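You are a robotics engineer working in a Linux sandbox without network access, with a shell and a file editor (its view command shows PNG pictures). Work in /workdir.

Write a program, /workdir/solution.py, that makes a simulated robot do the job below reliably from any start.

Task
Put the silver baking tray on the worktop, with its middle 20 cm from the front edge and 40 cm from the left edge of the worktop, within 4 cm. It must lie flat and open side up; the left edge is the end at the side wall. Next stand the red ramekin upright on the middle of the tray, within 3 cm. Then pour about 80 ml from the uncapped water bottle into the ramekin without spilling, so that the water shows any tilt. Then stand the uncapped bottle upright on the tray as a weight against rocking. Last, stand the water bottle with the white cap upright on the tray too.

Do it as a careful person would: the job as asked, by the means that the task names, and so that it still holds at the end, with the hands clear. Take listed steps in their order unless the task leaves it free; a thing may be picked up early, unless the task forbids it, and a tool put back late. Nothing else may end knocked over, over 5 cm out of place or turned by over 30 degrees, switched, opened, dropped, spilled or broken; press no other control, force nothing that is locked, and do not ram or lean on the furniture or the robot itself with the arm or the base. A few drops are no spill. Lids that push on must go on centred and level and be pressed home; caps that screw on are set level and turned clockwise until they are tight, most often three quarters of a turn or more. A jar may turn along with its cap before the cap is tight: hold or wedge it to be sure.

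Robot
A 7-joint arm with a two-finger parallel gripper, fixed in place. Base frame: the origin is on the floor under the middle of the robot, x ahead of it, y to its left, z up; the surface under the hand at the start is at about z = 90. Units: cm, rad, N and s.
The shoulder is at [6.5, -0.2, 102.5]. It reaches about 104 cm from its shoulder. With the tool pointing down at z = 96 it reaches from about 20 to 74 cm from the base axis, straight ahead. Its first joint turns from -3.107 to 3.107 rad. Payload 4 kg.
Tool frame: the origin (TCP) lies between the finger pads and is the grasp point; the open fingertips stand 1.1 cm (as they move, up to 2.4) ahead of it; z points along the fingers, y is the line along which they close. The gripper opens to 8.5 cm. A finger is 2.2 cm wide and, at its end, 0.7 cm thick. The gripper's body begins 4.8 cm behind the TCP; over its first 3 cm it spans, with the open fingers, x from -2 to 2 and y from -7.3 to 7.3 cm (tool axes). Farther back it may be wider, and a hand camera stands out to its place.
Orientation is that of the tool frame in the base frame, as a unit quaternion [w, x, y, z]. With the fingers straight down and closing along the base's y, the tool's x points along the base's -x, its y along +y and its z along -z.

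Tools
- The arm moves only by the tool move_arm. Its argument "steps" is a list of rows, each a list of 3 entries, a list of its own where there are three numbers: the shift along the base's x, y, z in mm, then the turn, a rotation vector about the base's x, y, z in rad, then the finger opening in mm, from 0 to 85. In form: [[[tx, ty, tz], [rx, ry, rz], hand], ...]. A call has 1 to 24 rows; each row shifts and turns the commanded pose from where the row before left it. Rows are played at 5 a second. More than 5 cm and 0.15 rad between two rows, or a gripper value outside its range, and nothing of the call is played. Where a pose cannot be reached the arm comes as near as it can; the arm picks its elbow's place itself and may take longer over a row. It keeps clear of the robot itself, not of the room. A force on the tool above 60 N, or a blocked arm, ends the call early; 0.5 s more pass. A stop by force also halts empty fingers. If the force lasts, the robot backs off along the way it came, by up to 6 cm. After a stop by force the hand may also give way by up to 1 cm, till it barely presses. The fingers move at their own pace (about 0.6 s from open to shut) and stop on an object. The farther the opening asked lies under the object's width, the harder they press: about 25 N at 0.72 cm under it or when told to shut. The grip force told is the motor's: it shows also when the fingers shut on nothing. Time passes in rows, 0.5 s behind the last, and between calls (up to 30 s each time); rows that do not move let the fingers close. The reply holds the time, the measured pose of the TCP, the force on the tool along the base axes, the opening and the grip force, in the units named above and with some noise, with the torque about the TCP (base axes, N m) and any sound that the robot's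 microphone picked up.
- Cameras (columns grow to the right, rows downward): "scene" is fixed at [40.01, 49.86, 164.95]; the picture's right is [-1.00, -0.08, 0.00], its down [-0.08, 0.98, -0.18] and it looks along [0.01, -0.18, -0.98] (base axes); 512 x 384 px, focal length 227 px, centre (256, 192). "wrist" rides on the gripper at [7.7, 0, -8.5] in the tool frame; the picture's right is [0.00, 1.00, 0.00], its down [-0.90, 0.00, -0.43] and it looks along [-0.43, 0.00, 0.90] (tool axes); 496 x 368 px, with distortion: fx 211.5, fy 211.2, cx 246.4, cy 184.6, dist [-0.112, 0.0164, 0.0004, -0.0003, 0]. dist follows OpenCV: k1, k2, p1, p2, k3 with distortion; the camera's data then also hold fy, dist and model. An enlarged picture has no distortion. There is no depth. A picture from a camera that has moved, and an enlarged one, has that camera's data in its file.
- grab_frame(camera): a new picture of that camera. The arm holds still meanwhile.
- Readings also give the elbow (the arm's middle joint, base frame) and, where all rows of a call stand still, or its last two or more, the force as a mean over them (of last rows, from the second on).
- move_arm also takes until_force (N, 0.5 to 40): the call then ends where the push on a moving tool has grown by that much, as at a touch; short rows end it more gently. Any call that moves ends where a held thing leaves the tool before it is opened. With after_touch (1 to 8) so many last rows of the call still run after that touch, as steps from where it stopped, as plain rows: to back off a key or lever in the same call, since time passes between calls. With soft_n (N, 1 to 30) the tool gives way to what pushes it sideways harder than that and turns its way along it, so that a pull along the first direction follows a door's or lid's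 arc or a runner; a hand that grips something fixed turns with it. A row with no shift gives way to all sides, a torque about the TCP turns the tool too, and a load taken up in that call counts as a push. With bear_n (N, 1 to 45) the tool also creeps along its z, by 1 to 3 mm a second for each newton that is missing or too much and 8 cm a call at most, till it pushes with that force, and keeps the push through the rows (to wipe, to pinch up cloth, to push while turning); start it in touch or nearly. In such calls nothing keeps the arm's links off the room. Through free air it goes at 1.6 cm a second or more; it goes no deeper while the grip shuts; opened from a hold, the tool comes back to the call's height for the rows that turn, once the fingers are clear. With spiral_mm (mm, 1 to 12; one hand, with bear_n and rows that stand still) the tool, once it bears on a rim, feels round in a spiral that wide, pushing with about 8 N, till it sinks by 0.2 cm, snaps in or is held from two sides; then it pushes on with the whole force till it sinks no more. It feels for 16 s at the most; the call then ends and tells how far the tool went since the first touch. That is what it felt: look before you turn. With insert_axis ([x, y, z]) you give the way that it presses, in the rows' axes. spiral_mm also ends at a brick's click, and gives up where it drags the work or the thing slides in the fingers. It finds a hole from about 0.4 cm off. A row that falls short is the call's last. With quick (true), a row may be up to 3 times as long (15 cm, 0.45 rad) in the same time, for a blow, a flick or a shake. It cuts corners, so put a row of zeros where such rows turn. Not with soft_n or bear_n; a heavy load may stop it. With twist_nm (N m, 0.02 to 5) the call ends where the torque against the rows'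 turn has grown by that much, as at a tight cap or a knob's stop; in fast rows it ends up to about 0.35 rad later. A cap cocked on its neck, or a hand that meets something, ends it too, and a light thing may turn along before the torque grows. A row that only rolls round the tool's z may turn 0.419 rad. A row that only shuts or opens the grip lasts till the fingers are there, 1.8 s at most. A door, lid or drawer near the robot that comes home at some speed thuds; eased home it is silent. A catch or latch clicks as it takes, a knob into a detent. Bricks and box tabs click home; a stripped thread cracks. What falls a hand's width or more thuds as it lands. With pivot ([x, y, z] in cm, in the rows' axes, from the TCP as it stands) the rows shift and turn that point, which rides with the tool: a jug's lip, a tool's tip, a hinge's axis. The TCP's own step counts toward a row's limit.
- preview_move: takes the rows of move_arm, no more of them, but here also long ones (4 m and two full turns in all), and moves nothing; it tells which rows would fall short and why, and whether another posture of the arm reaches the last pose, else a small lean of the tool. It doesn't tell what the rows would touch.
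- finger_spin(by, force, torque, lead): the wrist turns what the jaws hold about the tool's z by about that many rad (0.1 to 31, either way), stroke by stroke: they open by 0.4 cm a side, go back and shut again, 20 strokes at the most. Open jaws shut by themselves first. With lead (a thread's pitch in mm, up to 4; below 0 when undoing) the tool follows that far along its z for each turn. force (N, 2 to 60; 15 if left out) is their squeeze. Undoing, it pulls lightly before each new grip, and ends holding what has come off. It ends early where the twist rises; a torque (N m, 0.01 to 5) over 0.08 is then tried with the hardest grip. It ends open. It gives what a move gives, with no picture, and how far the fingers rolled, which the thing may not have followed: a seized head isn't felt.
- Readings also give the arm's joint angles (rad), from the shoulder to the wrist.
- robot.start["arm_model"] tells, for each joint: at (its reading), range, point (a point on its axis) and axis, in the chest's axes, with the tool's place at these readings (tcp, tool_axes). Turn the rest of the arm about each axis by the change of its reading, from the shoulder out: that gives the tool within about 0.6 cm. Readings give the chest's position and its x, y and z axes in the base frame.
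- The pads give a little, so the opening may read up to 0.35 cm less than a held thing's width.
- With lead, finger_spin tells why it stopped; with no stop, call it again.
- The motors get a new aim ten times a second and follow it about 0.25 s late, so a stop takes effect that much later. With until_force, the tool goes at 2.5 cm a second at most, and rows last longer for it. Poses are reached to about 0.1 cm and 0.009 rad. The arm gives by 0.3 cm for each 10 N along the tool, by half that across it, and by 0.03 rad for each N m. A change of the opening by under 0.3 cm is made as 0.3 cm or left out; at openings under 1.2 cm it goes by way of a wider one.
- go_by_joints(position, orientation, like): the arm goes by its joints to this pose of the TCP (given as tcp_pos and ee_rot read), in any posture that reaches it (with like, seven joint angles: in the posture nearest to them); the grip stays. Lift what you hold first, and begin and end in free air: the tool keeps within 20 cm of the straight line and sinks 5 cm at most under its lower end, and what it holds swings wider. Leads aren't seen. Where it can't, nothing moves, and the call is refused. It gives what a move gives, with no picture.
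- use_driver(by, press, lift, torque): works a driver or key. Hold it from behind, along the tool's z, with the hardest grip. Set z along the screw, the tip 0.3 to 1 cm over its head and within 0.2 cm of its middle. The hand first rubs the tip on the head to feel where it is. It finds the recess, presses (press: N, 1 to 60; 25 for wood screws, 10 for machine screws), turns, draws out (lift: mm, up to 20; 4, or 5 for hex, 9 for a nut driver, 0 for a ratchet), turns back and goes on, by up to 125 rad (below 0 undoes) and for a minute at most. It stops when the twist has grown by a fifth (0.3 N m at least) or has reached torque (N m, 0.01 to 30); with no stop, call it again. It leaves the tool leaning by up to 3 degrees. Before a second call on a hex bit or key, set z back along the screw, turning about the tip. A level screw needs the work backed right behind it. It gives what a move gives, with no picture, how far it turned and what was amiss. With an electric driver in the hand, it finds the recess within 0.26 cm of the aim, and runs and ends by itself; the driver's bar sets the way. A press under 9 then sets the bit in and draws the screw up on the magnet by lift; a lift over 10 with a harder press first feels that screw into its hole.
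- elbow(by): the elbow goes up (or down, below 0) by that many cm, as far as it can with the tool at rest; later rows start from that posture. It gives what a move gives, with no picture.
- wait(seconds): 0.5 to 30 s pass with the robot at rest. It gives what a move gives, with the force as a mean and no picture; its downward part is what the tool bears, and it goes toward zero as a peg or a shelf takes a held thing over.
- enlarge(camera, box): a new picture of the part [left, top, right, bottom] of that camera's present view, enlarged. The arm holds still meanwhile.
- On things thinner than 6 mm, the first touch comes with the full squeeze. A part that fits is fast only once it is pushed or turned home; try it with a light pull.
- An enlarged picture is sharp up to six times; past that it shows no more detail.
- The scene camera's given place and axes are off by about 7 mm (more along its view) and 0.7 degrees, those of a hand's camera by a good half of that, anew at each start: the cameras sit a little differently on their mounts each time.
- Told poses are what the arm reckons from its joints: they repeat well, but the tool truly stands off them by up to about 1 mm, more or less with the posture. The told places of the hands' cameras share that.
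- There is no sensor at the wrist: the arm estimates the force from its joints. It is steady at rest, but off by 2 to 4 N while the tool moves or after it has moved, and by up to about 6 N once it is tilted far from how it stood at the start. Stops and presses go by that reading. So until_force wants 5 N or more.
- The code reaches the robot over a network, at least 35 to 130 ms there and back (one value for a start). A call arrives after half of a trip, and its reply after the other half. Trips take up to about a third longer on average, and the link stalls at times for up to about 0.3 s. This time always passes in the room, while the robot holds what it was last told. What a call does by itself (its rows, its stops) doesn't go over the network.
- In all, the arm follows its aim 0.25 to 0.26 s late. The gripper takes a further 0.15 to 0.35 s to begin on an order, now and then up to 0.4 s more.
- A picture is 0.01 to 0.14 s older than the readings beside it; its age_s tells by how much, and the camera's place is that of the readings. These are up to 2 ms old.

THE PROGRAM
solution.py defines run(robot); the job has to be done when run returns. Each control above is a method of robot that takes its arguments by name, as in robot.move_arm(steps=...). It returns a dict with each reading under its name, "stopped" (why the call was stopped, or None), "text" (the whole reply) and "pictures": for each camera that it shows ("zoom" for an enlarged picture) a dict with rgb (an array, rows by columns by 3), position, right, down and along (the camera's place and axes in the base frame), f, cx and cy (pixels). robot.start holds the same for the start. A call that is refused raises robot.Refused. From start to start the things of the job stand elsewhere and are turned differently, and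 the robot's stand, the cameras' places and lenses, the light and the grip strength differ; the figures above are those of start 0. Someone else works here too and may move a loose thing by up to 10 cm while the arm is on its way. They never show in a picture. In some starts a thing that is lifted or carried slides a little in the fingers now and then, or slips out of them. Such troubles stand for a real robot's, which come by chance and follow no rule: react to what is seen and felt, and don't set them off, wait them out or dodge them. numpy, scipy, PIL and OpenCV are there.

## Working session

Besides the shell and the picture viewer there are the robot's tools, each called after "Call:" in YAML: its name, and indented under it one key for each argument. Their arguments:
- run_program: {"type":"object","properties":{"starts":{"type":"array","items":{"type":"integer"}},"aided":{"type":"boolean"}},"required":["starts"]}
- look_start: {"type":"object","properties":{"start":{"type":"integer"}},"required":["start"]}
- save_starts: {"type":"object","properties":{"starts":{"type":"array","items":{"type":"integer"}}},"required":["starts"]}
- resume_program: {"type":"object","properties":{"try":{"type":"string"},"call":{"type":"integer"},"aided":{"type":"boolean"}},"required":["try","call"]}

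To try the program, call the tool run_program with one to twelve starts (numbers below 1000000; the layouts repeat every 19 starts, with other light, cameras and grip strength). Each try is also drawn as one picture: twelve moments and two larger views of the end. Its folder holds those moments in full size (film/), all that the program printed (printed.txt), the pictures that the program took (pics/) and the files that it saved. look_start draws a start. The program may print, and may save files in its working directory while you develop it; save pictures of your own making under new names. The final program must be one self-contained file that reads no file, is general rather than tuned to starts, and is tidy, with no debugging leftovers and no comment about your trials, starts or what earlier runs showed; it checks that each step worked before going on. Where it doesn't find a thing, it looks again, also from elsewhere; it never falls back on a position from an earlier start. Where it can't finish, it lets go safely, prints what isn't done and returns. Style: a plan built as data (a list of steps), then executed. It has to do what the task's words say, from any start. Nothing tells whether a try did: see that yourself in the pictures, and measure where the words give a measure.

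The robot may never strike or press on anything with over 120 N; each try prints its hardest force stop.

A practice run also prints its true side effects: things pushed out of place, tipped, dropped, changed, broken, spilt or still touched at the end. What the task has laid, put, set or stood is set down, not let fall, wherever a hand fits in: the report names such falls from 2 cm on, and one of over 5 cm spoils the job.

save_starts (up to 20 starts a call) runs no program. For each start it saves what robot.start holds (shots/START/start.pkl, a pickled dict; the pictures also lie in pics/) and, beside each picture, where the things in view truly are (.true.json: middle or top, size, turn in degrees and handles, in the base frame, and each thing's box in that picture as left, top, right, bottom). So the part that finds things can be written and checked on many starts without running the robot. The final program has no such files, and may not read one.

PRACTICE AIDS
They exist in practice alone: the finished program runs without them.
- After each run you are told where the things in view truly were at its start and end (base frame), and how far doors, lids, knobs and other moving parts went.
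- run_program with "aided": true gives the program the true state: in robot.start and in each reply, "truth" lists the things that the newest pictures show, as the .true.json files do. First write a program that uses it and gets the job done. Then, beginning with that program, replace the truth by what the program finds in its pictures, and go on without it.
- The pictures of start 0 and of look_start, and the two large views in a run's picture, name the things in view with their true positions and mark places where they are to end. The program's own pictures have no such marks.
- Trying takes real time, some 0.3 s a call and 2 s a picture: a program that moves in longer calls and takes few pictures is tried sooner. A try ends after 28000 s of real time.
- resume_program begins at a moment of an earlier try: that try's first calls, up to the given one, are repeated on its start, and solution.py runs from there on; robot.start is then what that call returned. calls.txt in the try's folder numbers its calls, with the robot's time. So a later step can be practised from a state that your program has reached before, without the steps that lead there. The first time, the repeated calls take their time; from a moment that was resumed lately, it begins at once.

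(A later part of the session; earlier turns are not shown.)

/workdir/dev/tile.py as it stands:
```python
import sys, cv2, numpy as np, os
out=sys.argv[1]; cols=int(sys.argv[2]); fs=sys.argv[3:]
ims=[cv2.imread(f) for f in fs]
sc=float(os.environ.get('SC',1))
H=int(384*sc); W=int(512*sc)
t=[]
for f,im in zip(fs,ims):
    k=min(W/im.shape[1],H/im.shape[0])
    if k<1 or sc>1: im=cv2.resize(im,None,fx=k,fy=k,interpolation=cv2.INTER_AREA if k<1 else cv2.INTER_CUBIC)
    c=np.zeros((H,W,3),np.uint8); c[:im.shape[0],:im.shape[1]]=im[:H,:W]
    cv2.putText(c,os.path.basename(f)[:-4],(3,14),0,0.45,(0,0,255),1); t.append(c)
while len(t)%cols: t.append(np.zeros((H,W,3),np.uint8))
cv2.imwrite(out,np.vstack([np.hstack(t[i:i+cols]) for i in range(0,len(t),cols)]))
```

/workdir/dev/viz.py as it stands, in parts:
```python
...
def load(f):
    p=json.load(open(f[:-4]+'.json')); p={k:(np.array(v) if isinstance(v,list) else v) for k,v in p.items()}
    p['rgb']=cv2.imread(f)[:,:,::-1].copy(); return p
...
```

```bash
cd /workdir; cat dev/p4_job.py
```

```text
from p3_arm import *  #DEV


# ---------------------------------------------------------------- water

SLICE = 0.02
SLICE_HEIGHTS = np.arange(0.15, BOTTLE_HEIGHT, SLICE)
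SLICE_RADII = np.interp(SLICE_HEIGHTS, *BOTTLE_PROFILE.T) - BOTTLE_WALL
HEAD = 0.3      # the water stands about this high over the lip when the stream dies down


def volume_at(level):
    """The ml in an upright bottle that is filled to this height."""
    return float(np.interp(level, SLICE_HEIGHTS, np.cumsum(np.pi * SLICE_RADII ** 2) * SLICE))


def tilt_that_keeps(volume):
    """The tilt at which the bottle runs down to this many ml."""
    tilts = np.radians(np.arange(95.0, 20.0, -0.25))[:, None]
    surface = ((BOTTLE_HEIGHT - SLICE_HEIGHTS) * np.cos(tilts) + HEAD) / np.sin(tilts) - SLICE_RADII[-1]
    fill = np.clip(surface / SLICE_RADII, -1, 1)
    kept = (SLICE_RADII ** 2 * (np.arccos(-fill) + fill * np.sqrt(1 - fill ** 2))).sum(1) * SLICE
    return float(np.degrees(np.interp(volume, kept, tilts[:, 0])))


# ---------------------------------------------------------------- the workplace

class Scene:
    """Where the worktop and the things on it were last seen."""

    def __init__(self):
        self.inward = self.along = self.front = self.left = None
        self.tray = self.tray_azimuth = None
        self.feet = {}          # "ramekin", "uncapped", "capped"
        self.views = []

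    def set_front_edge(self, inward, front):
        self.inward, self.along, self.front = inward, np.cross(inward, UP), front

    def point(self, along, inward, height=0.0):
        """The point so far to the robot's right, behind the front edge and above the worktop."""
        return self.along * along + self.inward * (self.front + inward) + UP * (WORKTOP + height)

    @property
    def tray_goal(self):
        return self.point(self.left + TRAY_FROM_LEFT, TRAY_FROM_FRONT)

    def set_tray(self, middle, azimuth):
        """Keeps the long side's direction that points to the right."""
        self.tray = middle
        self.tray_azimuth = azimuth_of(heading(azimuth) * np.sign(heading(azimuth) @ self.along))

    def tray_point(self, along, across):
        """A point of the tray's floor."""
        return self.tray + along * heading(self.tray_azimuth) + across * heading(self.tray_azimuth + 90) + UP * TRAY_FLOOR

    def on_tray(self, point, margin):
        along, across = ((point - self.tray) @ heading(self.tray_azimuth + a) for a in (0, 90))
        return abs(along) < TRAY_LENGTH / 2 - margin and abs(across) < TRAY_WIDTH / 2 - margin

    def grounded(self, point):
        return flat(point) + UP * (WORKTOP + TRAY_FLOOR * self.on_tray(point, 2.0))

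    def obstacles(self, *but):
        return [(foot, *((RAMEKIN_RADIUS, RAMEKIN_HEIGHT) if name == "ramekin" else (BOTTLE_RADIUS, BOTTLE_HEIGHT + 0.4)))
                for name, foot in self.feet.items() if name not in but]

    def locate(self, views):
        """Find all the things in these views; returns what is missing, or None."""
        middle = self.point(10, 15)
        tray = find_tray(views, middle, 50)
        if tray is None:
            return "the tray"
        self.set_tray(*tray)
        ramekin = find_ramekin(views, middle, 55)
        if ramekin is None:
            return "the ramekin"
        bottles = [self.grounded(foot) for foot in find_bottles(views, middle, 55)]
        caps = np.array([cap_brightness(views, foot) for foot in bottles])
        if len(bottles) != 2 or not (caps.max() > 0.2 and caps.max() - caps.min() > 0.15):
            return "the two bottles"
        self.feet = {"ramekin": self.grounded(ramekin),
                     "uncapped": bottles[caps.argmin()], "capped": bottles[caps.argmax()]}
        self.views = views
        return None

    def confirm(self, name, view):
        """Look closely at a thing; it must stand about where it was seen before."""
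        foot = self.feet[name]
        found = [find_ramekin([view], foot, 4)] if name == "ramekin" else find_bottles([view], foot, 4)
        found = [place for place in found if place is not None and length(place - foot) < 2.0]
        if not found:
            raise Trouble(f"the {name} one is no longer where it was")
        LOG('  confirm', name, found[0] - foot, find_ramekin.dbg if name == 'ramekin' else find_bottles.dbg[0])  #DEV
        self.feet[name] = found[0]

    def free_spots(self, name):
        """Places of bare worktop near a thing, out of the tray's way and apart from the others."""
        plane = grid(self.grounded(self.feet[name]) * [1, 1, 0] + UP * WORKTOP, 36, 1.0)
        bare = ndimage.minimum_filter(np.nan_to_num(mosaic(self.views, woodness, plane)), 11) > 0.6
        bare &= (plane - self.tray_goal) @ self.along > TRAY_LENGTH / 2 + 7
        for foot, _, _ in self.obstacles(name):
            bare &= length(flat(plane - foot)) > 13
        spots = plane[::3, ::3][bare[::3, ::3]]
        return list(spots[np.argsort(length(spots - self.feet[name]))][:8])


@dataclass
class Load:
    """A thing in the fingers."""
    name: str
    foot: np.ndarray        # in the tool frame
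    pitch: float            # the tool's pitch at which the thing is upright
    way: list               # (foot, azimuth) of the places it was carried through
    first_seen: tuple = None

    def pose(self, foot, azimuth, tilt=0.0):
        """The tool's pose that puts the thing's foot here."""
        axes = tool_axes(azimuth, self.pitch + tilt)
        return Pose(foot - axes @ self.foot, axes)

    @property
    def axis(self):
        return tool_axes(0.0, self.pitch)[2]

    @property
    def spheres(self):
        if self.name == "ramekin":
            return np.array([[*(self.foot + 2 * self.axis), RAMEKIN_RADIUS]])
        return np.array([[*(self.foot + height * self.axis), BOTTLE_RADIUS] for height in range(2, 19, 4)])


class Job:
    """The robot at the worktop: what it knows, what it holds and what it can do."""

    def __init__(self, robot):
        self.robot, self.arm, self.camera, self.scene = robot, Arm(robot), Camera(), Scene()
        self.load = None
        self.way_out = []           # poses by which the empty hand backs away from a thing
        self.full_ml = self.left_ml = None
        self.tilt_offset = None     # what the pours so far tell about the bottle's true tilt

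    # ---- looking

    def look(self):
        picture = self.robot.grab_frame(camera="wrist")["pictures"]["wrist"]
        return View(picture, self.camera, mask_hand=self.load is None)

    def views_from(self, poses):
        for pose in poses:
            try:
                self.arm.travel(pose)
            except Trouble as trouble:
                print("Skipped a view:", trouble)
            else:
                yield self.look()

    def lookouts(self, *places):
        """Poses from (to the right, behind the edge, height, turned to the left, pitch)."""
        facing = azimuth_of(self.scene.inward)
        return [Pose(self.scene.point(*place[:3]), tool_axes(facing + place[3], place[4])) for place in places]

    def find_worktop(self):
        arm, scene = self.arm, self.scene
        middle = flat(arm.pose.position) + UP * WORKTOP
        views = [View(self.robot.start["pictures"]["wrist"], self.camera)]
        arm.follow(arm.pose.moved(UP * max(SAFE_HEIGHT + 4 - arm.pose.position[2], 0)))
        balance_colours(self.camera, views)
        around = self.views_from(Pose(32 * heading(a) + UP * (WORKTOP + 36), tool_axes(a, 62))
                                 for a in azimuth_of(middle) + np.array([0, 35, -35, 70, -70]))
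        while not (edge := find_front_edge(views, middle)):
            if (view := next(around, None)) is None:
                raise Trouble("the worktop's front edge is not in sight")
            views.append(view)
            balance_colours(self.camera, views)
        scene.set_front_edge(*edge)
        middle = scene.point(0, 15)
        views += self.views_from(self.lookouts(FROM_THE_RIGHT, FROM_ABOVE))
        for view in self.views_from(self.lookouts(*TO_THE_LEFT)):
            views.append(view)
            balance_colours(self.camera, views)
            calibrate(self.camera, views, middle)
            overhead = [v for v in views if (v.position - scene.point(0, 0)) @ scene.inward > 0]
            scene.set_front_edge(*(find_front_edge(overhead, middle) or edge))
            scene.left = find_left_edge(overhead, middle, scene.inward, scene.front)
            if scene.left is not None:
                LOG('worktop', scene.point(scene.left, 0), azimuth_of(scene.inward), self.camera.dbg)  #DEV
                return
        raise Trouble("the worktop's left edge is not in sight")

    def survey(self):
        """Find the things afresh, from more places until all of them are seen."""
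        views, missing = [], "anything"
        for view in self.views_from(self.lookouts(FROM_ABOVE, FROM_THE_RIGHT, *FROM_ELSEWHERE)):
            views = views[-2:] + [view]
            if len(views) > 1 and (missing := self.scene.locate(views)) is None:
                LOG('survey', len(views), 'tray', self.scene.tray[:2], round(self.scene.tray_azimuth, 1), *[f[:2] for f in self.scene.feet.values()], np.array(find_bottles.dbg))  #DEV
                return
            LOG('  survey misses', missing) if len(views) > 1 else 0  #DEV
        raise Trouble(f"could not find {missing}")

    # ---- choosing a way

    def easiest(self, options, what):
        """Of (choice, poses, spheres, obstacles), the first choice with the most room for hand and joints."""
        best, best_ease = None, 0
        for choice, poses, spheres, obstacles in options:
            room = min(clearance(poses, spheres, obstacles) / 3.0, 1)
            if room < 0.1 or room <= best_ease:
                continue
            margin = min(self.arm.posture(pose)[1] for pose in poses[::max(len(poses) // 3, 1)] + poses[-1:])
            ease = room * np.clip(margin / 0.3, 0, 1)
            if ease > best_ease:
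                best, best_ease = choice, ease
            if best_ease == 1:
                break
        if best is None:
            raise Blocked(f"there is no room to {what}")
        LOG('  chose', what, '%.2f' % best_ease)  #DEV
        return best

    def perch(self, pose):
        """A pose at safe height over this one, drawn toward the robot if it would be out of reach."""
        for pull in (0, 5, 10, 15):
            above = Pose(flat(pose.position) - pull * heading(azimuth_of(pose.position)) + UP * SAFE_HEIGHT, pose.axes)
            if self.arm.posture(above)[1] > 0.1:
                break
        return above

    def withdraw(self):
        """Open the fingers and take the hand away to a safe height."""
        if self.way_out:
            self.arm.grip(OPEN if self.arm.opening > HALF_OPEN else HALF_OPEN)
            self.load = None
            self.arm.follow(self.way_out[0], speed=7)
            self.arm.opening = OPEN
            self.arm.follow(*self.way_out[1:])
        self.way_out = []

    # ---- gripping by a wall from above: tray and ramekin

    def from_above(self, grip):
        return [grip.moved(UP * 9), self.perch(grip)]

    def pinch(self, grip, thickness):
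        """Come down astride a thin wall and shut the fingers on it."""
        self.way_out = self.from_above(grip)
        self.arm.opening = HALF_OPEN
        self.arm.follow(grip.moved(UP * 9), grip.moved(UP * 4.5), speed=12)
        if self.arm.play([grip], 2.5, 10.0, until_force=10):
            raise Trouble("the fingers met something on their way down")
        gap, _ = self.arm.grip(0)
        LOG('  pinch', gap)  #DEV
        if not thickness[0] < gap < thickness[1]:
            raise Trouble("the fingers did not shut on the wall")

    def slide_tray(self):
        """Pinch the front rim and slide the tray to its place: held there, it cannot be lifted flat."""
        scene, arm = self.scene, self.arm

        def rim_pose(middle, azimuth, offset):
            grip = middle + offset * heading(azimuth) - (TRAY_WIDTH / 2 - 0.5) * heading(azimuth + 90) + UP * 3.0
            return Pose(grip, tool_axes(azimuth + 180, 90))

        def options():
            square = azimuth_of(scene.along)
            shift = scene.tray_goal - scene.tray
            riding = [name for name, foot in scene.feet.items() if scene.on_tray(foot, 2.0)]
            for offset in (0, -4, 4, -8):
                grip = rim_pose(scene.tray, scene.tray_azimuth, offset)
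                if clearance([grip, *self.from_above(grip)], hand_spheres(HALF_OPEN), scene.obstacles()) < 0.5:
                    continue
                rim = grip.to_tool(scene.tray + UP + tray_outline(scene.tray_azimuth, -0.3))
                spheres = np.vstack([np.c_[rim, np.full(len(rim), 0.5)], hand_spheres(0)])
                for first in (scene.along * (shift @ scene.along), shift / 2, scene.inward * (shift @ scene.inward)):
                    way = [grip, rim_pose(scene.tray + first, square, offset), rim_pose(scene.tray_goal, square, offset)]
                    yield way, way, spheres, scene.obstacles(*riding)

        try:
            self.easiest(options(), "slide the tray")
        except Blocked:
            nearest = min(scene.feet, key=lambda name: length(scene.feet[name] - (scene.tray + scene.tray_goal) / 2))
            return self.set_aside(nearest)
        arm.travel(self.perch(rim_pose(scene.tray, scene.tray_azimuth, 0)))
        seen = find_tray([self.look()], scene.tray, 3)
        if seen is None or length(seen[0] - scene.tray) > 2.0:
            raise Trouble("the tray is no longer where it was")
        LOG('  confirm tray', seen[0] - scene.tray, find_tray.dbg)  #DEV
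        scene.set_tray(*seen)
        grip, *way = self.easiest(options(), "slide the tray")
        self.pinch(grip, (0.5, 1.8))
        try:
            arm.follow(*(pose.moved(UP * 0.3) for pose in (grip, *way)), way[-1], speed=7, spin=12)
        finally:
            self.way_out = self.from_above(arm.pose)
        self.withdraw()

    def take_ramekin(self):
        scene = self.scene

        def wall_pose(azimuth, side):
            axes = tool_axes(azimuth, 90)
            return Pose(scene.feet["ramekin"] + side * (RAMEKIN_RADIUS - 0.3) * axes[:, 1] + UP * 3.8, axes)

        def options():
            for swing in (90, 60, 120, 30, 0, -30, -60, -90):
                for side in (-1, 1):
                    choice = azimuth_of(scene.inward) + swing, side
                    grip = wall_pose(*choice)
                    yield choice, [grip, *self.from_above(grip)], hand_spheres(HALF_OPEN), scene.obstacles("ramekin")

        choice = self.easiest(options(), "grip the ramekin")
        self.arm.travel(self.perch(wall_pose(*choice)))
        scene.confirm("ramekin", self.look())
        self.way_out = self.from_above(wall_pose(*choice))
        self.arm.follow(self.way_out[0])
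        scene.confirm("ramekin", self.look())
        self.pinch(wall_pose(*choice), (0.4, 1.4))
        self.lift("ramekin", choice[0], 90.0)

    # ---- gripping from the side: bottles

    def from_the_side(self, grip):
        """The way out from a grip on a bottle: straight back, then up."""
        azimuth = azimuth_of(grip.axes[:, 2])
        back = grip.moved(-12 * heading(azimuth) + UP)
        return [grip.moved(-6 * heading(azimuth)), back,
                Pose(flat(back.position) + UP * SAFE_HEIGHT, tool_axes(azimuth, 32))]

    def take_bottle(self, name):
        scene, arm = self.scene, self.arm

        def side_way(azimuth):
            grip = Pose(scene.feet[name] + UP * BOTTLE_GRIP_HEIGHT, tool_axes(azimuth, BOTTLE_GRIP_PITCH))
            return [grip, *self.from_the_side(grip)]

        azimuths = side_azimuths(scene.feet[name])
        azimuth = self.easiest(((a, side_way(a), hand_spheres(OPEN), scene.obstacles(name)) for a in azimuths),
                               f"grip the {name} bottle")
        arm.travel(side_way(azimuth)[3])
        for stage in (2, 1, 0):
            scene.confirm(name, self.look())
            way = side_way(azimuth)
            self.way_out = way[min(stage + 1, 2):]
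            arm.follow(way[stage], speed=12 if stage == 2 else 6)
        gap, force = arm.grip(59)
        while gap > 5.5 and force < BOTTLE_GRIP_FORCE - 4 and arm.opening > 48:
            gap, force = arm.grip(arm.opening - max(3, (BOTTLE_GRIP_FORCE - force) / 2.8))
        LOG('  grip az %.0f' % azimuth, arm.opening, gap, force)  #DEV
        if not (5.5 < gap < 6.5 and force > 10):
            raise Trouble(f"the fingers did not shut on the {name} bottle")
        self.lift(name, azimuth, BOTTLE_GRIP_PITCH)

    def check_hold(self):
        """See whether the bottle has slid or turned in the fingers, and allow for it.

        Returns the view with the bottle's foot and axis as they show in it.
        """
        load, pose, view = self.load, self.arm.pose, self.look()
        seen = find_held_bottle(view, pose.to_room(load.foot), pose.axes @ load.axis, pose.axes[:, 1])
        if seen is None:
            raise Trouble("the bottle is not where it should be in the fingers")
        neck, axis = pose.to_tool(seen[0] + NECK_RING[0] * seen[1]), seen[1] @ pose.axes
        pitch = np.degrees(np.arctan2(-axis[2], axis[0]))
        if load.first_seen is None:
            load.first_seen = neck - (load.foot + NECK_RING[0] * load.axis), pitch - load.pitch
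        neck, pitch = neck - load.first_seen[0], pitch - load.first_seen[1]
        LOG('  hold', neck - load.foot - NECK_RING[0] * load.axis, '%.1f' % (pitch - load.pitch), np.array(find_held_bottle.dbg))  #DEV
        if abs(pitch - load.pitch) > 2.5:
            load.pitch, self.tilt_offset = pitch, None
        if length(neck - load.foot - NECK_RING[0] * load.axis) > 0.4:
            load.foot = neck - NECK_RING[0] * load.axis
        return view, *seen

    # ---- carrying

    def lift(self, name, azimuth, pitch):
        foot = self.scene.feet[name]
        self.load = Load(name, self.arm.pose.to_tool(foot), pitch, [(foot + UP * LIFT, azimuth)])
        if name != "ramekin":
            self.check_hold()
        self.arm.follow(self.load.pose(*self.load.way[0]), speed=5)
        if name != "ramekin":
            self.check_hold()

    def carry_options(self, foot, azimuth, afterwards=()):
        """Ways to bring the load's foot over this place: straight, or round by one side."""
        load, (start, start_azimuth) = self.load, self.load.way[-1]
        end = flat(foot) + UP * (WORKTOP + LIFT)
        spheres = np.vstack([hand_spheres(self.arm.opening), load.spheres])
        sideways = heading(azimuth_of(end - start) + 90)
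        for detour in (0, 5, -5, 10, -10, 15, -15):
            way = [((start + end) / 2 + detour * sideways, (start_azimuth + azimuth) / 2), (end, azimuth)]
            poses = [load.pose(*place) for place in load.way[-1:] + way]
            yield way, poses + list(afterwards), spheres, self.scene.obstacles(load.name)

    def carry(self, way):
        for place in way:
            self.arm.follow(self.load.pose(*place), speed=9, spin=20)
            self.load.way.append(place)
            if self.load.name != "ramekin":
                self.check_hold()

    def set_down(self):
        """Lower the load till it stands, and take the hand away."""
        load, arm = self.load, self.arm
        foot, azimuth = load.way[-1]
        foot = self.scene.grounded(foot)
        down = load.pose(foot, azimuth)
        arm.follow(down.moved(UP * 2.0), speed=5)
        for force in (6, 9):
            if not arm.feel(down.moved(-UP * 0.6), force) or arm.pose.position[2] < down.position[2] + 0.4:
                break
        LOG('  set down', arm.pose.position - down.position, arm.reading['contact_force'])  #DEV
        self.scene.feet[load.name] = foot
        self.way_out = self.from_above(arm.pose) if load.name == "ramekin" else self.from_the_side(arm.pose)
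        self.withdraw()

    def bring(self, name, spots):
        """Stand a thing on the first of these spots that can be reached with ease."""
        if self.load is None:
            self.take_ramekin() if name == "ramekin" else self.take_bottle(name)
        load, obstacles = self.load, self.scene.obstacles(name)

        def options():
            for spot in spots:
                for azimuth in [load.way[-1][1]] if name == "ramekin" else side_azimuths(spot):
                    down = load.pose(spot, azimuth)
                    way_out = self.from_above(down) if name == "ramekin" else self.from_the_side(down)
                    hand = hand_spheres(HALF_OPEN if name == "ramekin" else OPEN)
                    if clearance([down, *way_out], hand, obstacles) > 1.0 and self.arm.posture(way_out[-2])[1] > 0.1:
                        yield from self.carry_options(spot, azimuth, [down])

        self.carry(self.easiest(options(), f"set down the {name} one"))
        self.set_down()

    def set_aside(self, name):
        self.bring(name, self.scene.free_spots(name))

    def let_go(self):
        """After trouble: put back what is held, the way it came, and take the hand away."""
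        if self.load is not None and self.arm.reading["grasp_force"] > 3 and self.arm.reading["finger_gap"] > 0.3:
            self.arm.follow(*(self.load.pose(*place) for place in self.load.way[::-1]), speed=8, spin=20)
            del self.load.way[1:]
            self.set_down()
        elif self.load is not None:
            leave = self.from_above if self.load.name == "ramekin" else self.from_the_side
            self.way_out = leave(self.arm.pose)
        self.withdraw()

    # ---- pouring

    def pouring_pose(self, azimuth, tilt):
        """The lip comes over the ramekin as the bottle tilts, as low as the bottle's side allows."""
        ramekin, ahead, t = self.scene.feet["ramekin"], heading(azimuth), np.radians(tilt)
        axis, under = ahead * np.sin(t) + UP * np.cos(t), ahead * np.cos(t) - UP * np.sin(t)
        side = SLICE_HEIGHTS[:, None] * axis + (SLICE_RADII[:, None] + 0.2) * under
        foot = -(np.interp(tilt, [0, 55], [10.0, 0.7]) + side[-1] @ ahead)
        floor = np.interp(foot + side @ ahead, [-RAMEKIN_RADIUS - 2.5, -RAMEKIN_RADIUS - 0.7],
                          [WORKTOP + np.interp(tilt, [0, 40], [LIFT, TRAY_HEIGHT + 0.6]), ramekin[2] + RAMEKIN_HEIGHT + 0.8])
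        return self.load.pose(flat(ramekin) + foot * ahead + UP * (floor - side[:, 2]).max(), azimuth, tilt)

    def tilt(self, azimuth, start, end, rate):
        """Tilt the bottle from start to end at rate (degrees/s)."""
        count = int(np.ceil(abs(end - start) / rate * ROWS_A_SECOND))
        tilts = np.linspace(start, end, count + 1)[1:]
        self.arm.follow(*(self.pouring_pose(azimuth, tilt) for tilt in tilts), speed=20, spin=40)

    def gauge(self):
        """The ml in the bottle, which is held upright."""
        self.arm.wait(1.5)
        level = water_level(*self.check_hold())
        LOG('  level %.2f' % level, '%.0f ml' % volume_at(level), '%.0f/%.0f' % (1e4 * water_level.dbg[1].max(), 1e4 * water_level.dbg[1][abs(water_level.dbg[0] - level) > .4].max()))  #DEV
        return volume_at(level)

    @property
    def poured_ml(self):
        return 0.0 if self.full_ml is None else self.full_ml - self.left_ml

    def pour(self):
        """Pour short of the mark, gauge the bottle, and top up by what that tells."""
        scene, arm = self.scene, self.arm
        if self.load is None:
            self.take_bottle("uncapped")
            self.tilt_offset = None
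        if self.full_ml is None:
            self.full_ml = self.left_ml = self.gauge()

        def options():
            for azimuth in side_azimuths(scene.feet["ramekin"], 52):
                poses = [self.pouring_pose(azimuth, tilt) for tilt in range(0, 90, 12)]
                if clearance(poses, hand_spheres(arm.opening), scene.obstacles("uncapped")) > 1.0:
                    yield from self.carry_options(poses[0].to_room(self.load.foot), azimuth)

        way = self.easiest(options(), "pour")
        self.carry(way)
        azimuth = way[-1][1]
        while not enough_water(self):
            aim = self.full_ml - WATER_ML
            if self.tilt_offset is None:
                aim += min(25.0, (WATER_ML - self.poured_ml) / 2)
            final = tilt_that_keeps(aim) + (self.tilt_offset or 0.0)
            brink = tilt_that_keeps(self.left_ml) + (self.tilt_offset or 0.0) - 6
            LOG('  pour az %.0f aim %.0f brink %.1f final %.1f' % (azimuth, self.full_ml - aim, brink, final))  #DEV
            try:
                self.tilt(azimuth, 0, 50, 20)
                self.check_hold()
                self.tilt(azimuth, 50, brink, 10)
                self.tilt(azimuth, brink, final, 2.5)
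                WATCH(self)  #DEV
                arm.wait(5)
            finally:
                now = np.degrees(np.arctan2((arm.pose.axes @ self.load.axis) @ heading(azimuth), (arm.pose.axes @ self.load.axis)[2]))
                self.tilt(azimuth, now, min(now, 55) - 1, 15)
                arm.wait(1)
                self.tilt(azimuth, min(now, 55) - 1, 0, 20)
            self.left_ml = min(self.gauge(), self.left_ml)
            self.tilt_offset = final - tilt_that_keeps(self.left_ml)
            LOG('  poured %.1f offset %.1f' % (self.poured_ml, self.tilt_offset))  #DEV


def side_azimuths(point, off_radial=60):
    """Directions for a level hand at this point; the arm reaches best across its own radius."""
    return azimuth_of(point) + off_radial + np.array([0, -7, 7, -14, 14, -22, 22, -30, 30, -40])


# ---------------------------------------------------------------- the plan

# Lookouts: to the robot's right, behind the front edge, above the worktop, turned to the left, pitch
FROM_ABOVE = (2, 3, 37, 0, 64)
FROM_THE_RIGHT = (34, -17, 28, 15, 28)
FROM_ELSEWHERE = [(42, -3, 28, 43, 32), (20, 3, 36, -10, 58), (14, -8, 32, 20, 48), (-14, 6, 34, 0, 60)]
TO_THE_LEFT = [(-13, 9, 32, 65, 58), (-25, 6, 34, 40, 60), (-32, 10, 30, 80, 55)]


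def tray_in_place(job):
    return length(job.scene.tray - job.scene.tray_goal) < 2.5


def ramekin_in_place(job):
    return length(flat(job.scene.feet["ramekin"] - job.scene.tray)) < 2.0


def enough_water(job):
    return job.poured_ml > WATER_ML - 6


def stands_on_tray(name):
    return lambda job: job.load is None and job.scene.on_tray(job.scene.feet[name], 4.0)


def stand_ramekin(job):
    job.bring("ramekin", [job.scene.tray_point(0, 0)])


def stand_on_tray(name, *spots):
    return lambda job: job.bring(name, [job.scene.tray_point(*spot) for spot in spots])


@dataclass
class Step:
    words: str
    do: callable
    done: callable


PLAN = [
    Step("put the tray in its place", Job.slide_tray, tray_in_place),
    Step("stand the ramekin on the middle of the tray", stand_ramekin, ramekin_in_place),
    Step(f"pour {WATER_ML:.0f} ml into the ramekin", Job.pour, enough_water),
    Step("stand the uncapped bottle on the tray",
         stand_on_tray("uncapped", (11.5, 6), (-11.5, -5), (-11.5, 5), (11.5, -6)), stands_on_tray("uncapped")),
    Step("stand the capped bottle on the tray",
         stand_on_tray("capped", (12, -6), (-11.5, -5), (11.5, 6), (-11.5, 5)), stands_on_tray("capped")),
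]


def run(robot):
    """Do the first step that is not done, look again, and so on till all of them hold."""
    job, undone, tries = Job(robot), PLAN, {step.words: 0 for step in PLAN}
    try:
        job.find_worktop()
        while True:
            if job.load is None:
                job.survey()
            undone = [step for step in PLAN if not step.done(job)]
            if not undone or tries[undone[0].words] == TRIES:
                break
            tries[undone[0].words] += 1
            LOG(undone[0].words)  #DEV
            try:
                undone[0].do(job)
            except Trouble as trouble:
                print(f"Trying again to {undone[0].words}: {trouble}")
                job.let_go()
    except Trouble as trouble:
        print("Giving up:", trouble)
    FINAL(job)  #DEV
    for step in undone:
        print("Not done:", step.words)
```

```bash
cd /workdir; cat runs/018_start57/printed.txt; ls runs/018_start57 runs/018_start57/pics | head -150
```

```text
worktop [-17.76  70.03  90.  ] 44.92427213212782 (150, np.float64(0.052875884631584213), array([-0.23, -0.11,  0.1 ,  0.3 , -0.23, -0.2 ]))
survey 2 tray [46.16 52.94] -44.8 [39.28 32.86] [49.29  9.34] [64.35 11.79] [0.61 0.66]
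put the tray in its place
  chose slide the tray 0.30
  confirm tray [0.73 0.19 0.  ] 0.9829429457353991
  chose slide the tray 0.48
  pinch 1.08
survey 2 tray [24.29 55.28] -45.8 [39.18 32.84] [49.29  9.34] [64.31 11.8 ] [0.62 0.66]
stand the ramekin on the middle of the tray
  chose grip the ramekin 1.00
  confirm ramekin [0.29 0.06 0.  ] 0.4609512380277693
  confirm ramekin [-0.06 -0.04  0.  ] 0.6383078652848381
  pinch 0.76
  chose set down the ramekin one 1.00
  set down [-0.04  0.07  0.07] [1.0, -0.2, 0.4]
survey 2 tray [24.41 55.11] -46.2 [24.11 55.22] [49.28  9.3 ] [64.22 11.85] [0.61 0.66]
pour 80 ml into the ramekin
  chose grip the uncapped bottle 1.00
  confirm uncapped [ 0.03 -0.06  0.  ] 0.6913159639892436
  confirm uncapped [-0.24  0.04  0.  ] 0.7357279555915403
  confirm uncapped [0.03 0.1  0.  ] 0.712329722692602
  grip az 71 52.57142857142857 5.76 25.3
  hold [0. 0. 0.] 0.0 [1.29 0.66]
  hold [-0.01 -0.02  0.03] -0.2 [1.19 0.65]
  hold [-0.02  0.03 -0.11] 1.2 [1.19 0.56]
  level 14.54 389 ml 244/32
  chose pour 1.00
  hold [-0.1   0.1  -0.04] -0.3 [1.29 0.55]
  hold [0.03 0.04 0.13] -1.7 [0.87 0.58]
  pour az 118 aim 55 brink 66.6 final 78.7
  hold [-0.    0.07  0.35] -2.9 [0.8  0.42]
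  hold [-0.07  0.   -0.22] 1.2 [0.79 0.57]
  level 13.56 363 ml 166/59
  poured 26.2 offset 2.5
  pour az 118 aim 80 brink 72.7 final 82.9
  hold [-0.09 -0.09  1.3 ] -14.3 [0.76 0.38]
  hold [ 0.35  0.21 -1.  ] 14.3 [0.54 0.57]
  level 13.62 364 ml 128/4
  poured 26.2 offset 6.7
  pour az 118 aim 80 brink 76.9 final 87.1
  hold [0.45 0.02 1.44] -11.2 [0.67 0.06]
  hold [-0.08 -0.36  0.36] -9.6 [0.59 0.55]
  level 10.72 286 ml 289/50
  poured 103.3 offset 5.3
stand the uncapped bottle on the tray
  chose set down the uncapped one 0.82
  hold [-0.21  0.15  0.42] -11.0 [0.55 0.39]
  hold [-2.45  0.42 -2.93] 11.5 [0.46 0.12]
  set down [ 0.03  0.01 -0.59] [-0.3, -1.1, -0.9]
survey 2 tray [24.42 55.2 ] -46.0 [24.15 55.23] [34.92 56.32] [64.29 11.84] [0.72 0.61]
stand the capped bottle on the tray
  chose grip the capped bottle 1.00
  confirm capped [0.   0.17 0.  ] 0.5372949041021668
  confirm capped [ 0.16 -0.28  0.  ] 0.6576419499793612
  confirm capped [0.06 0.09 0.  ] 0.6440263703173197
  grip az 70 55.14285714285714 5.87 19.6
  hold [0. 0. 0.] 0.0 [0.89 0.66]
  hold [-0.03  0.    0.05] 0.0 [1.02 0.6 ]
  chose set down the capped one 1.00
  hold [-0.04  0.03  0.05] -0.2 [1.11 0.58]
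  hold [0.02 0.03 0.07] -0.9 [0.83 0.6 ]
  set down [0.06 0.   0.05] [0.1, -2.0, -1.7]
survey 2 tray [24.34 55.33] -45.8 [24.22 55.17] [34.88 56.26] [28.3  42.54] [0.7  0.67]
runs/018_start57:
calls.txt
film
film.png
pics
printed.txt
solution.py

runs/018_start57/pics:
000_scene.json
000_scene.png
000_wrist.json
000_wrist.png
004_wrist.json
004_wrist.png
007_wrist.json
007_wrist.png
009_wrist.json
009_wrist.png
012_wrist.json
012_wrist.png
015_wrist.json
015_wrist.png
018_wrist.json
018_wrist.png
032_wrist.json
032_wrist.png
035_wrist.json
035_wrist.png
038_wrist.json
038_wrist.png
040_wrist.json
040_wrist.png
057_wrist.json
057_wrist.png
060_wrist.json
060_wrist.png
062_wrist.json
062_wrist.png
064_wrist.json
064_wrist.png
067_wrist.json
067_wrist.png
072_wrist.json
072_wrist.png
074_wrist.json
074_wrist.png
076_wrist.json
076_wrist.png
079_wrist.json
079_wrist.png
081_wrist.json
081_wrist.png
084_wrist.json
084_wrist.png
089_zoom.json
089_zoom.png
096_wrist.json
096_wrist.png
099_wrist.json
099_wrist.png
102_zoom.json
102_zoom.png
109_wrist.json
109_wrist.png
112_wrist.json
112_wrist.png
116_zoom.json
116_zoom.png
123_wrist.json
123_wrist.png
125_wrist.json
125_wrist.png
127_wrist.json
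127_wrist.png
135_wrist.json
135_wrist.png
138_wrist.json
138_wrist.png
140_wrist.json
140_wrist.png
142_wrist.json
142_wrist.png
144_wrist.json
144_wrist.png
149_wrist.json
149_wrist.png
151_wrist.json
151_wrist.png
153_wrist.json
153_wrist.png
155_wrist.json
155_wrist.png
163_wrist.json
163_wrist.png
166_wrist.json
166_wrist.png
168_wrist.json
168_wrist.png
169_zoom.json
169_zoom.png
```

View /workdir/runs/018_start57/film.png

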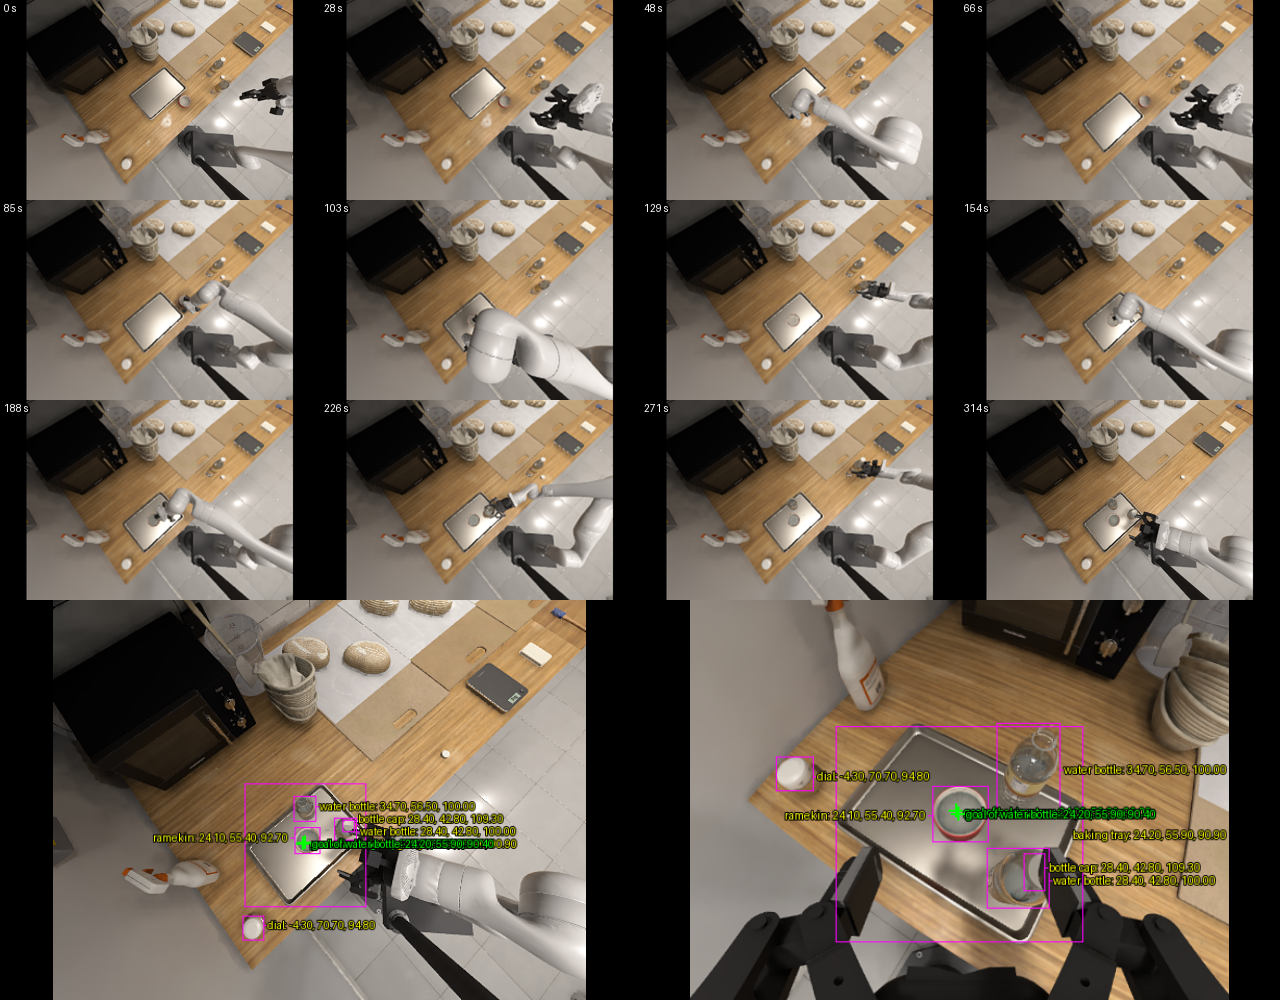

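```bash
cd /workdir; P=runs/018_start57/pics; SC=0.8 python3 dev/tile.py /tmp/t1.png 4 $P/072_wrist.png $P/074_wrist.png $P/076_wrist.png $P/079_wrist.png $P/081_wrist.png $P/084_wrist.png $P/096_wrist.png $P/099_wrist.png $P/109_wrist.png $P/112_wrist.png $P/123_wrist.png $P/127_wrist.png; cat runs/018_start57/calls.txt | sed -n 60,135p | cut -c1-150
```

```text
60 137.7 s grab_frame
61 141.2 s move_arm
62 141.3 s grab_frame
63 145.1 s move_arm
64 145.2 s grab_frame
65 148.2 s move_arm
66 153.6 s move_arm
67 154.4 s move_arm
68 154.6 s enlarge
69 160.2 s wait
70 162.6 s move_arm
71 164.2 s wait
72 167.7 s move_arm
73 169.8 s wait
74 169.9 s grab_frame
75 173.9 s move_arm
76 174.1 s grab_frame
77 177.9 s move_arm
78 182.7 s move_arm
79 182.8 s enlarge
80 188.5 s wait
81 191.1 s move_arm
82 192.7 s wait
83 196.2 s move_arm
84 198.3 s wait
85 198.4 s grab_frame
86 202.7 s move_arm
87 202.8 s grab_frame
88 207.1 s move_arm
89 211.9 s move_arm
90 212.0 s enlarge
91 217.7 s wait
92 220.5 s move_arm
93 222.1 s wait
94 225.6 s move_arm
95 227.7 s wait
96 227.8 s grab_frame
97 229.9 s move_arm
98 230.0 s grab_frame
99 232.0 s move_arm
100 232.1 s grab_frame
101 233.5 s move_arm
102 236.4 s move_arm
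103 238.4 s move_arm
104 240.0 s move_arm
105 243.4 s move_arm
106 249.3 s go_by_joints
107 249.4 s grab_frame
108 257.5 s go_by_joints
109 257.6 s grab_frame
110 260.7 s go_by_joints
111 260.9 s grab_frame
112 263.2 s move_arm
113 263.4 s grab_frame
114 265.0 s move_arm
115 265.2 s grab_frame
116 267.0 s move_arm
117 269.1 s move_arm
118 271.1 s move_arm
119 271.2 s grab_frame
120 273.2 s move_arm
121 273.4 s grab_frame
122 277.4 s move_arm
123 277.5 s grab_frame
124 281.4 s move_arm
125 281.6 s grab_frame
126 283.1 s move_arm
127 285.9 s move_arm
128 288.0 s move_arm
129 289.6 s move_arm
130 292.0 s move_arm
131 298.6 s go_by_joints
132 298.8 s grab_frame
133 306.1 s go_by_joints
134 306.2 s grab_frame
135 313.6 s go_by_joints
```

View /tmp/t1.png

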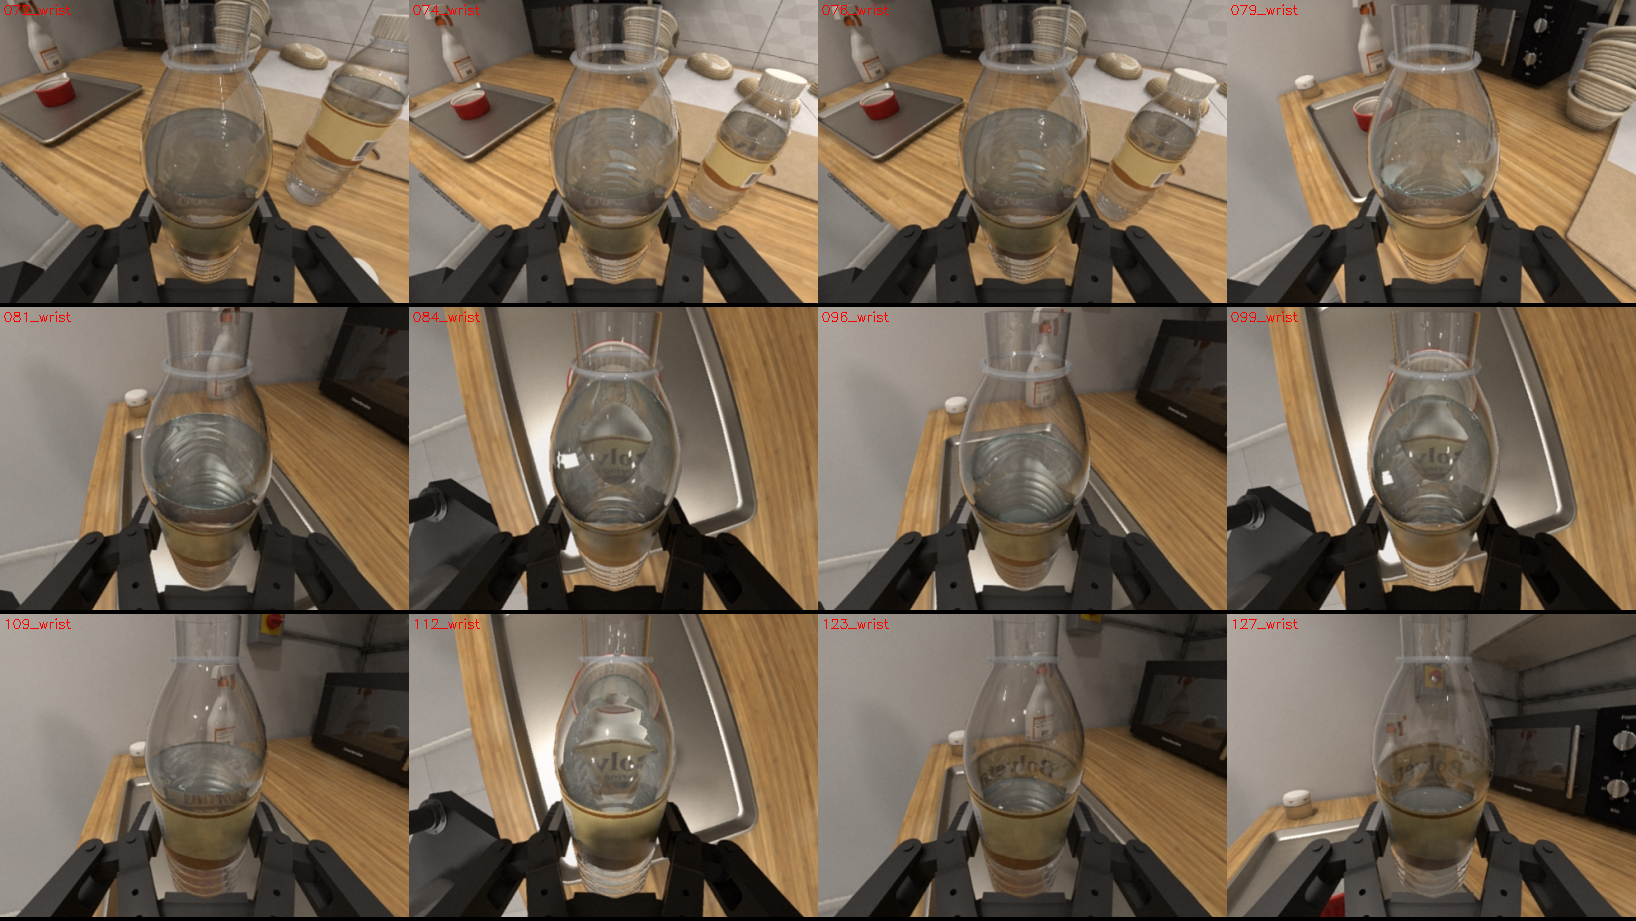

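```bash
cd /workdir; cat dev/data.py dev/cal.py dev/viz.py; python3 - <<'E'
import pickle
D=pickle.load(open('/workdir/runs/015_start45/data.pkl','rb'))
print(D.keys())
for k in ('grip','held'):
    if k in D:
        print(k,[t for t in D[k]['truth'] if 'bottle' in str(t.get('name',''))])
E
python3 - <<'E'
import cv2,numpy as np
P='/workdir/runs/018_start57/pics/'
ims=[]
for n in ('072','081','084','099','109','127'):
    im=cv2.imread(P+n+'_wrist.png')[215:365,160:340]
    im=cv2.resize(im,None,fx=3,fy=3,interpolation=cv2.INTER_CUBIC)
    im=np.clip((im/255.)**0.7*255,0,255).astype(np.uint8)
    cv2.putText(im,n,(5,20),0,.7,(0,0,255),2)
    ims.append(im)
cv2.imwrite('/tmp/t2.png',np.vstack([np.hstack(ims[:3]),np.hstack(ims[3:])]))
E
```

```text
import pickle, glob, numpy as np
def sets():
    for f in sorted(glob.glob('/workdir/runs/01[356]_start*/data.pkl')):
        yield int(f.split('start')[1].split('/')[0]), pickle.load(open(f,'rb'))
def true(D,name,key=None):
    out=[]
    for k in ([key] if key else ['over','b1','b2','left']):
        for t in D[k]['truth']:
            if t['name']==name:
                c=np.array(t.get('centre',t.get('top')))
                if all(np.linalg.norm(c-o)>1 for o in out): out.append(c)
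    return sorted(out,key=lambda c:c[0]-c[1])
U=np.array([.70711,-.70711,0]); V=np.array([.70711,.70711,0])
def corner(D):
    return np.array([t for t in D['start']['truth'] if t['name']=='worktop end'][0]['top'])-40*U-26*V
# cached calibrations for offline tests
import sys,os,pickle; sys.path.insert(0,'/workdir/dev')
from data import *; from p2_find import *
np.set_printoptions(precision=2,suppress=True,linewidth=200,floatmode='fixed',sign=' ')
_f='/workdir/dev/cal.pkl'; _C=pickle.load(open(_f,'rb')) if os.path.exists(_f) else {}
def cam(s,D):
    c=Camera(); vs=[View(D[k]['pic'],c) for k in ['over','left','b1','b2']]; balance_colours(c,vs[:3]); vs.append(View(D['start']['pictures']['wrist'],c))
    if s not in _C: calibrate(c,vs,np.array([35,30,90.])); _C[s]=c.dbg[2]; pickle.dump(_C,open(_f,'wb'))
    c.set_mount(_C[s]); return c
import numpy as np, cv2, json
def load(f):
    p=json.load(open(f[:-4]+'.json')); p={k:(np.array(v) if isinstance(v,list) else v) for k,v in p.items()}
    p['rgb']=cv2.imread(f)[:,:,::-1].copy(); return p
def proj(p,P):
    d=np.asarray(P,float)-p['position']; z=d@p['along']; x=d@p['right']/z; y=d@p['down']/z
    if 'dist' in p:
        k1,k2,p1,p2,_=p['dist']; r2=x*x+y*y; k=1+k1*r2+k2*r2*r2
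        x,y=x*k+2*p1*x*y+p2*(r2+2*x*x),y*k+p1*(r2+2*y*y)+2*p2*x*y
    return np.stack([p['cx']+p['f']*x,p['cy']+p.get('fy',p['f'])*y],-1)
def samp(p,P,img=None):
    uv=proj(p,P).astype(np.float32)-0.5
    return cv2.remap(p['rgb'] if img is None else img,uv[...,0],uv[...,1],cv2.INTER_CUBIC)
dict_keys(['start', 'over', 'left', 'ram', 'tray', 'b1', 'b2', 'high', 'pre', 'near', 'at', 'grip', 'held'])
grip [{'name': 'water bottle', 'centre': [50.2, 8.2, 99.6], 'size': [6.3, 6.1, 19.3], 'yaw': -8.0, 'tilt': 0, 'foot_top_z': [90.0, 109.3]}, {'name': 'water bottle', 'centre': [67.1, 11.1, 99.6], 'size': [6.3, 6.1, 19.3], 'yaw': -3.0, 'tilt': 0, 'foot_top_z': [90.0, 109.3]}, {'name': 'bottle cap', 'centre': [67.1, 11.1, 108.9], 'size': [3.2, 3.2, 1.4], 'yaw': -3.0, 'tilt': 0, 'foot_top_z': [108.3, 109.6]}, {'name': 'bottle cap', 'centre': [65.8, -2.1, 90.7], 'size': [3.2, 3.2, 1.4], 'yaw': -45.0, 'tilt': 0, 'foot_top_z': [90.0, 91.3]}]
held [{'name': 'water bottle', 'centre': [50.2, 8.3, 100.2], 'size': [6.3, 6.1, 19.3], 'yaw': -7.0, 'tilt': 0, 'foot_top_z': [90.5, 109.9]}, {'name': 'water bottle', 'centre': [67.1, 11.1, 99.6], 'size': [6.3, 6.1, 19.3], 'yaw': -3.0, 'tilt': 0, 'foot_top_z': [90.0, 109.3]}, {'name': 'bottle cap', 'centre': [67.1, 11.1, 108.9], 'size': [3.2, 3.2, 1.4], 'yaw': -3.0, 'tilt': 0, 'foot_top_z': [108.3, 109.6]}, {'name': 'bottle cap', 'centre': [65.8, -2.1, 90.7], 'size': [3.2, 3.2, 1.4], 'yaw': -45.0, 'tilt': 0, 'foot_top_z': [90.0, 91.3]}]
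```

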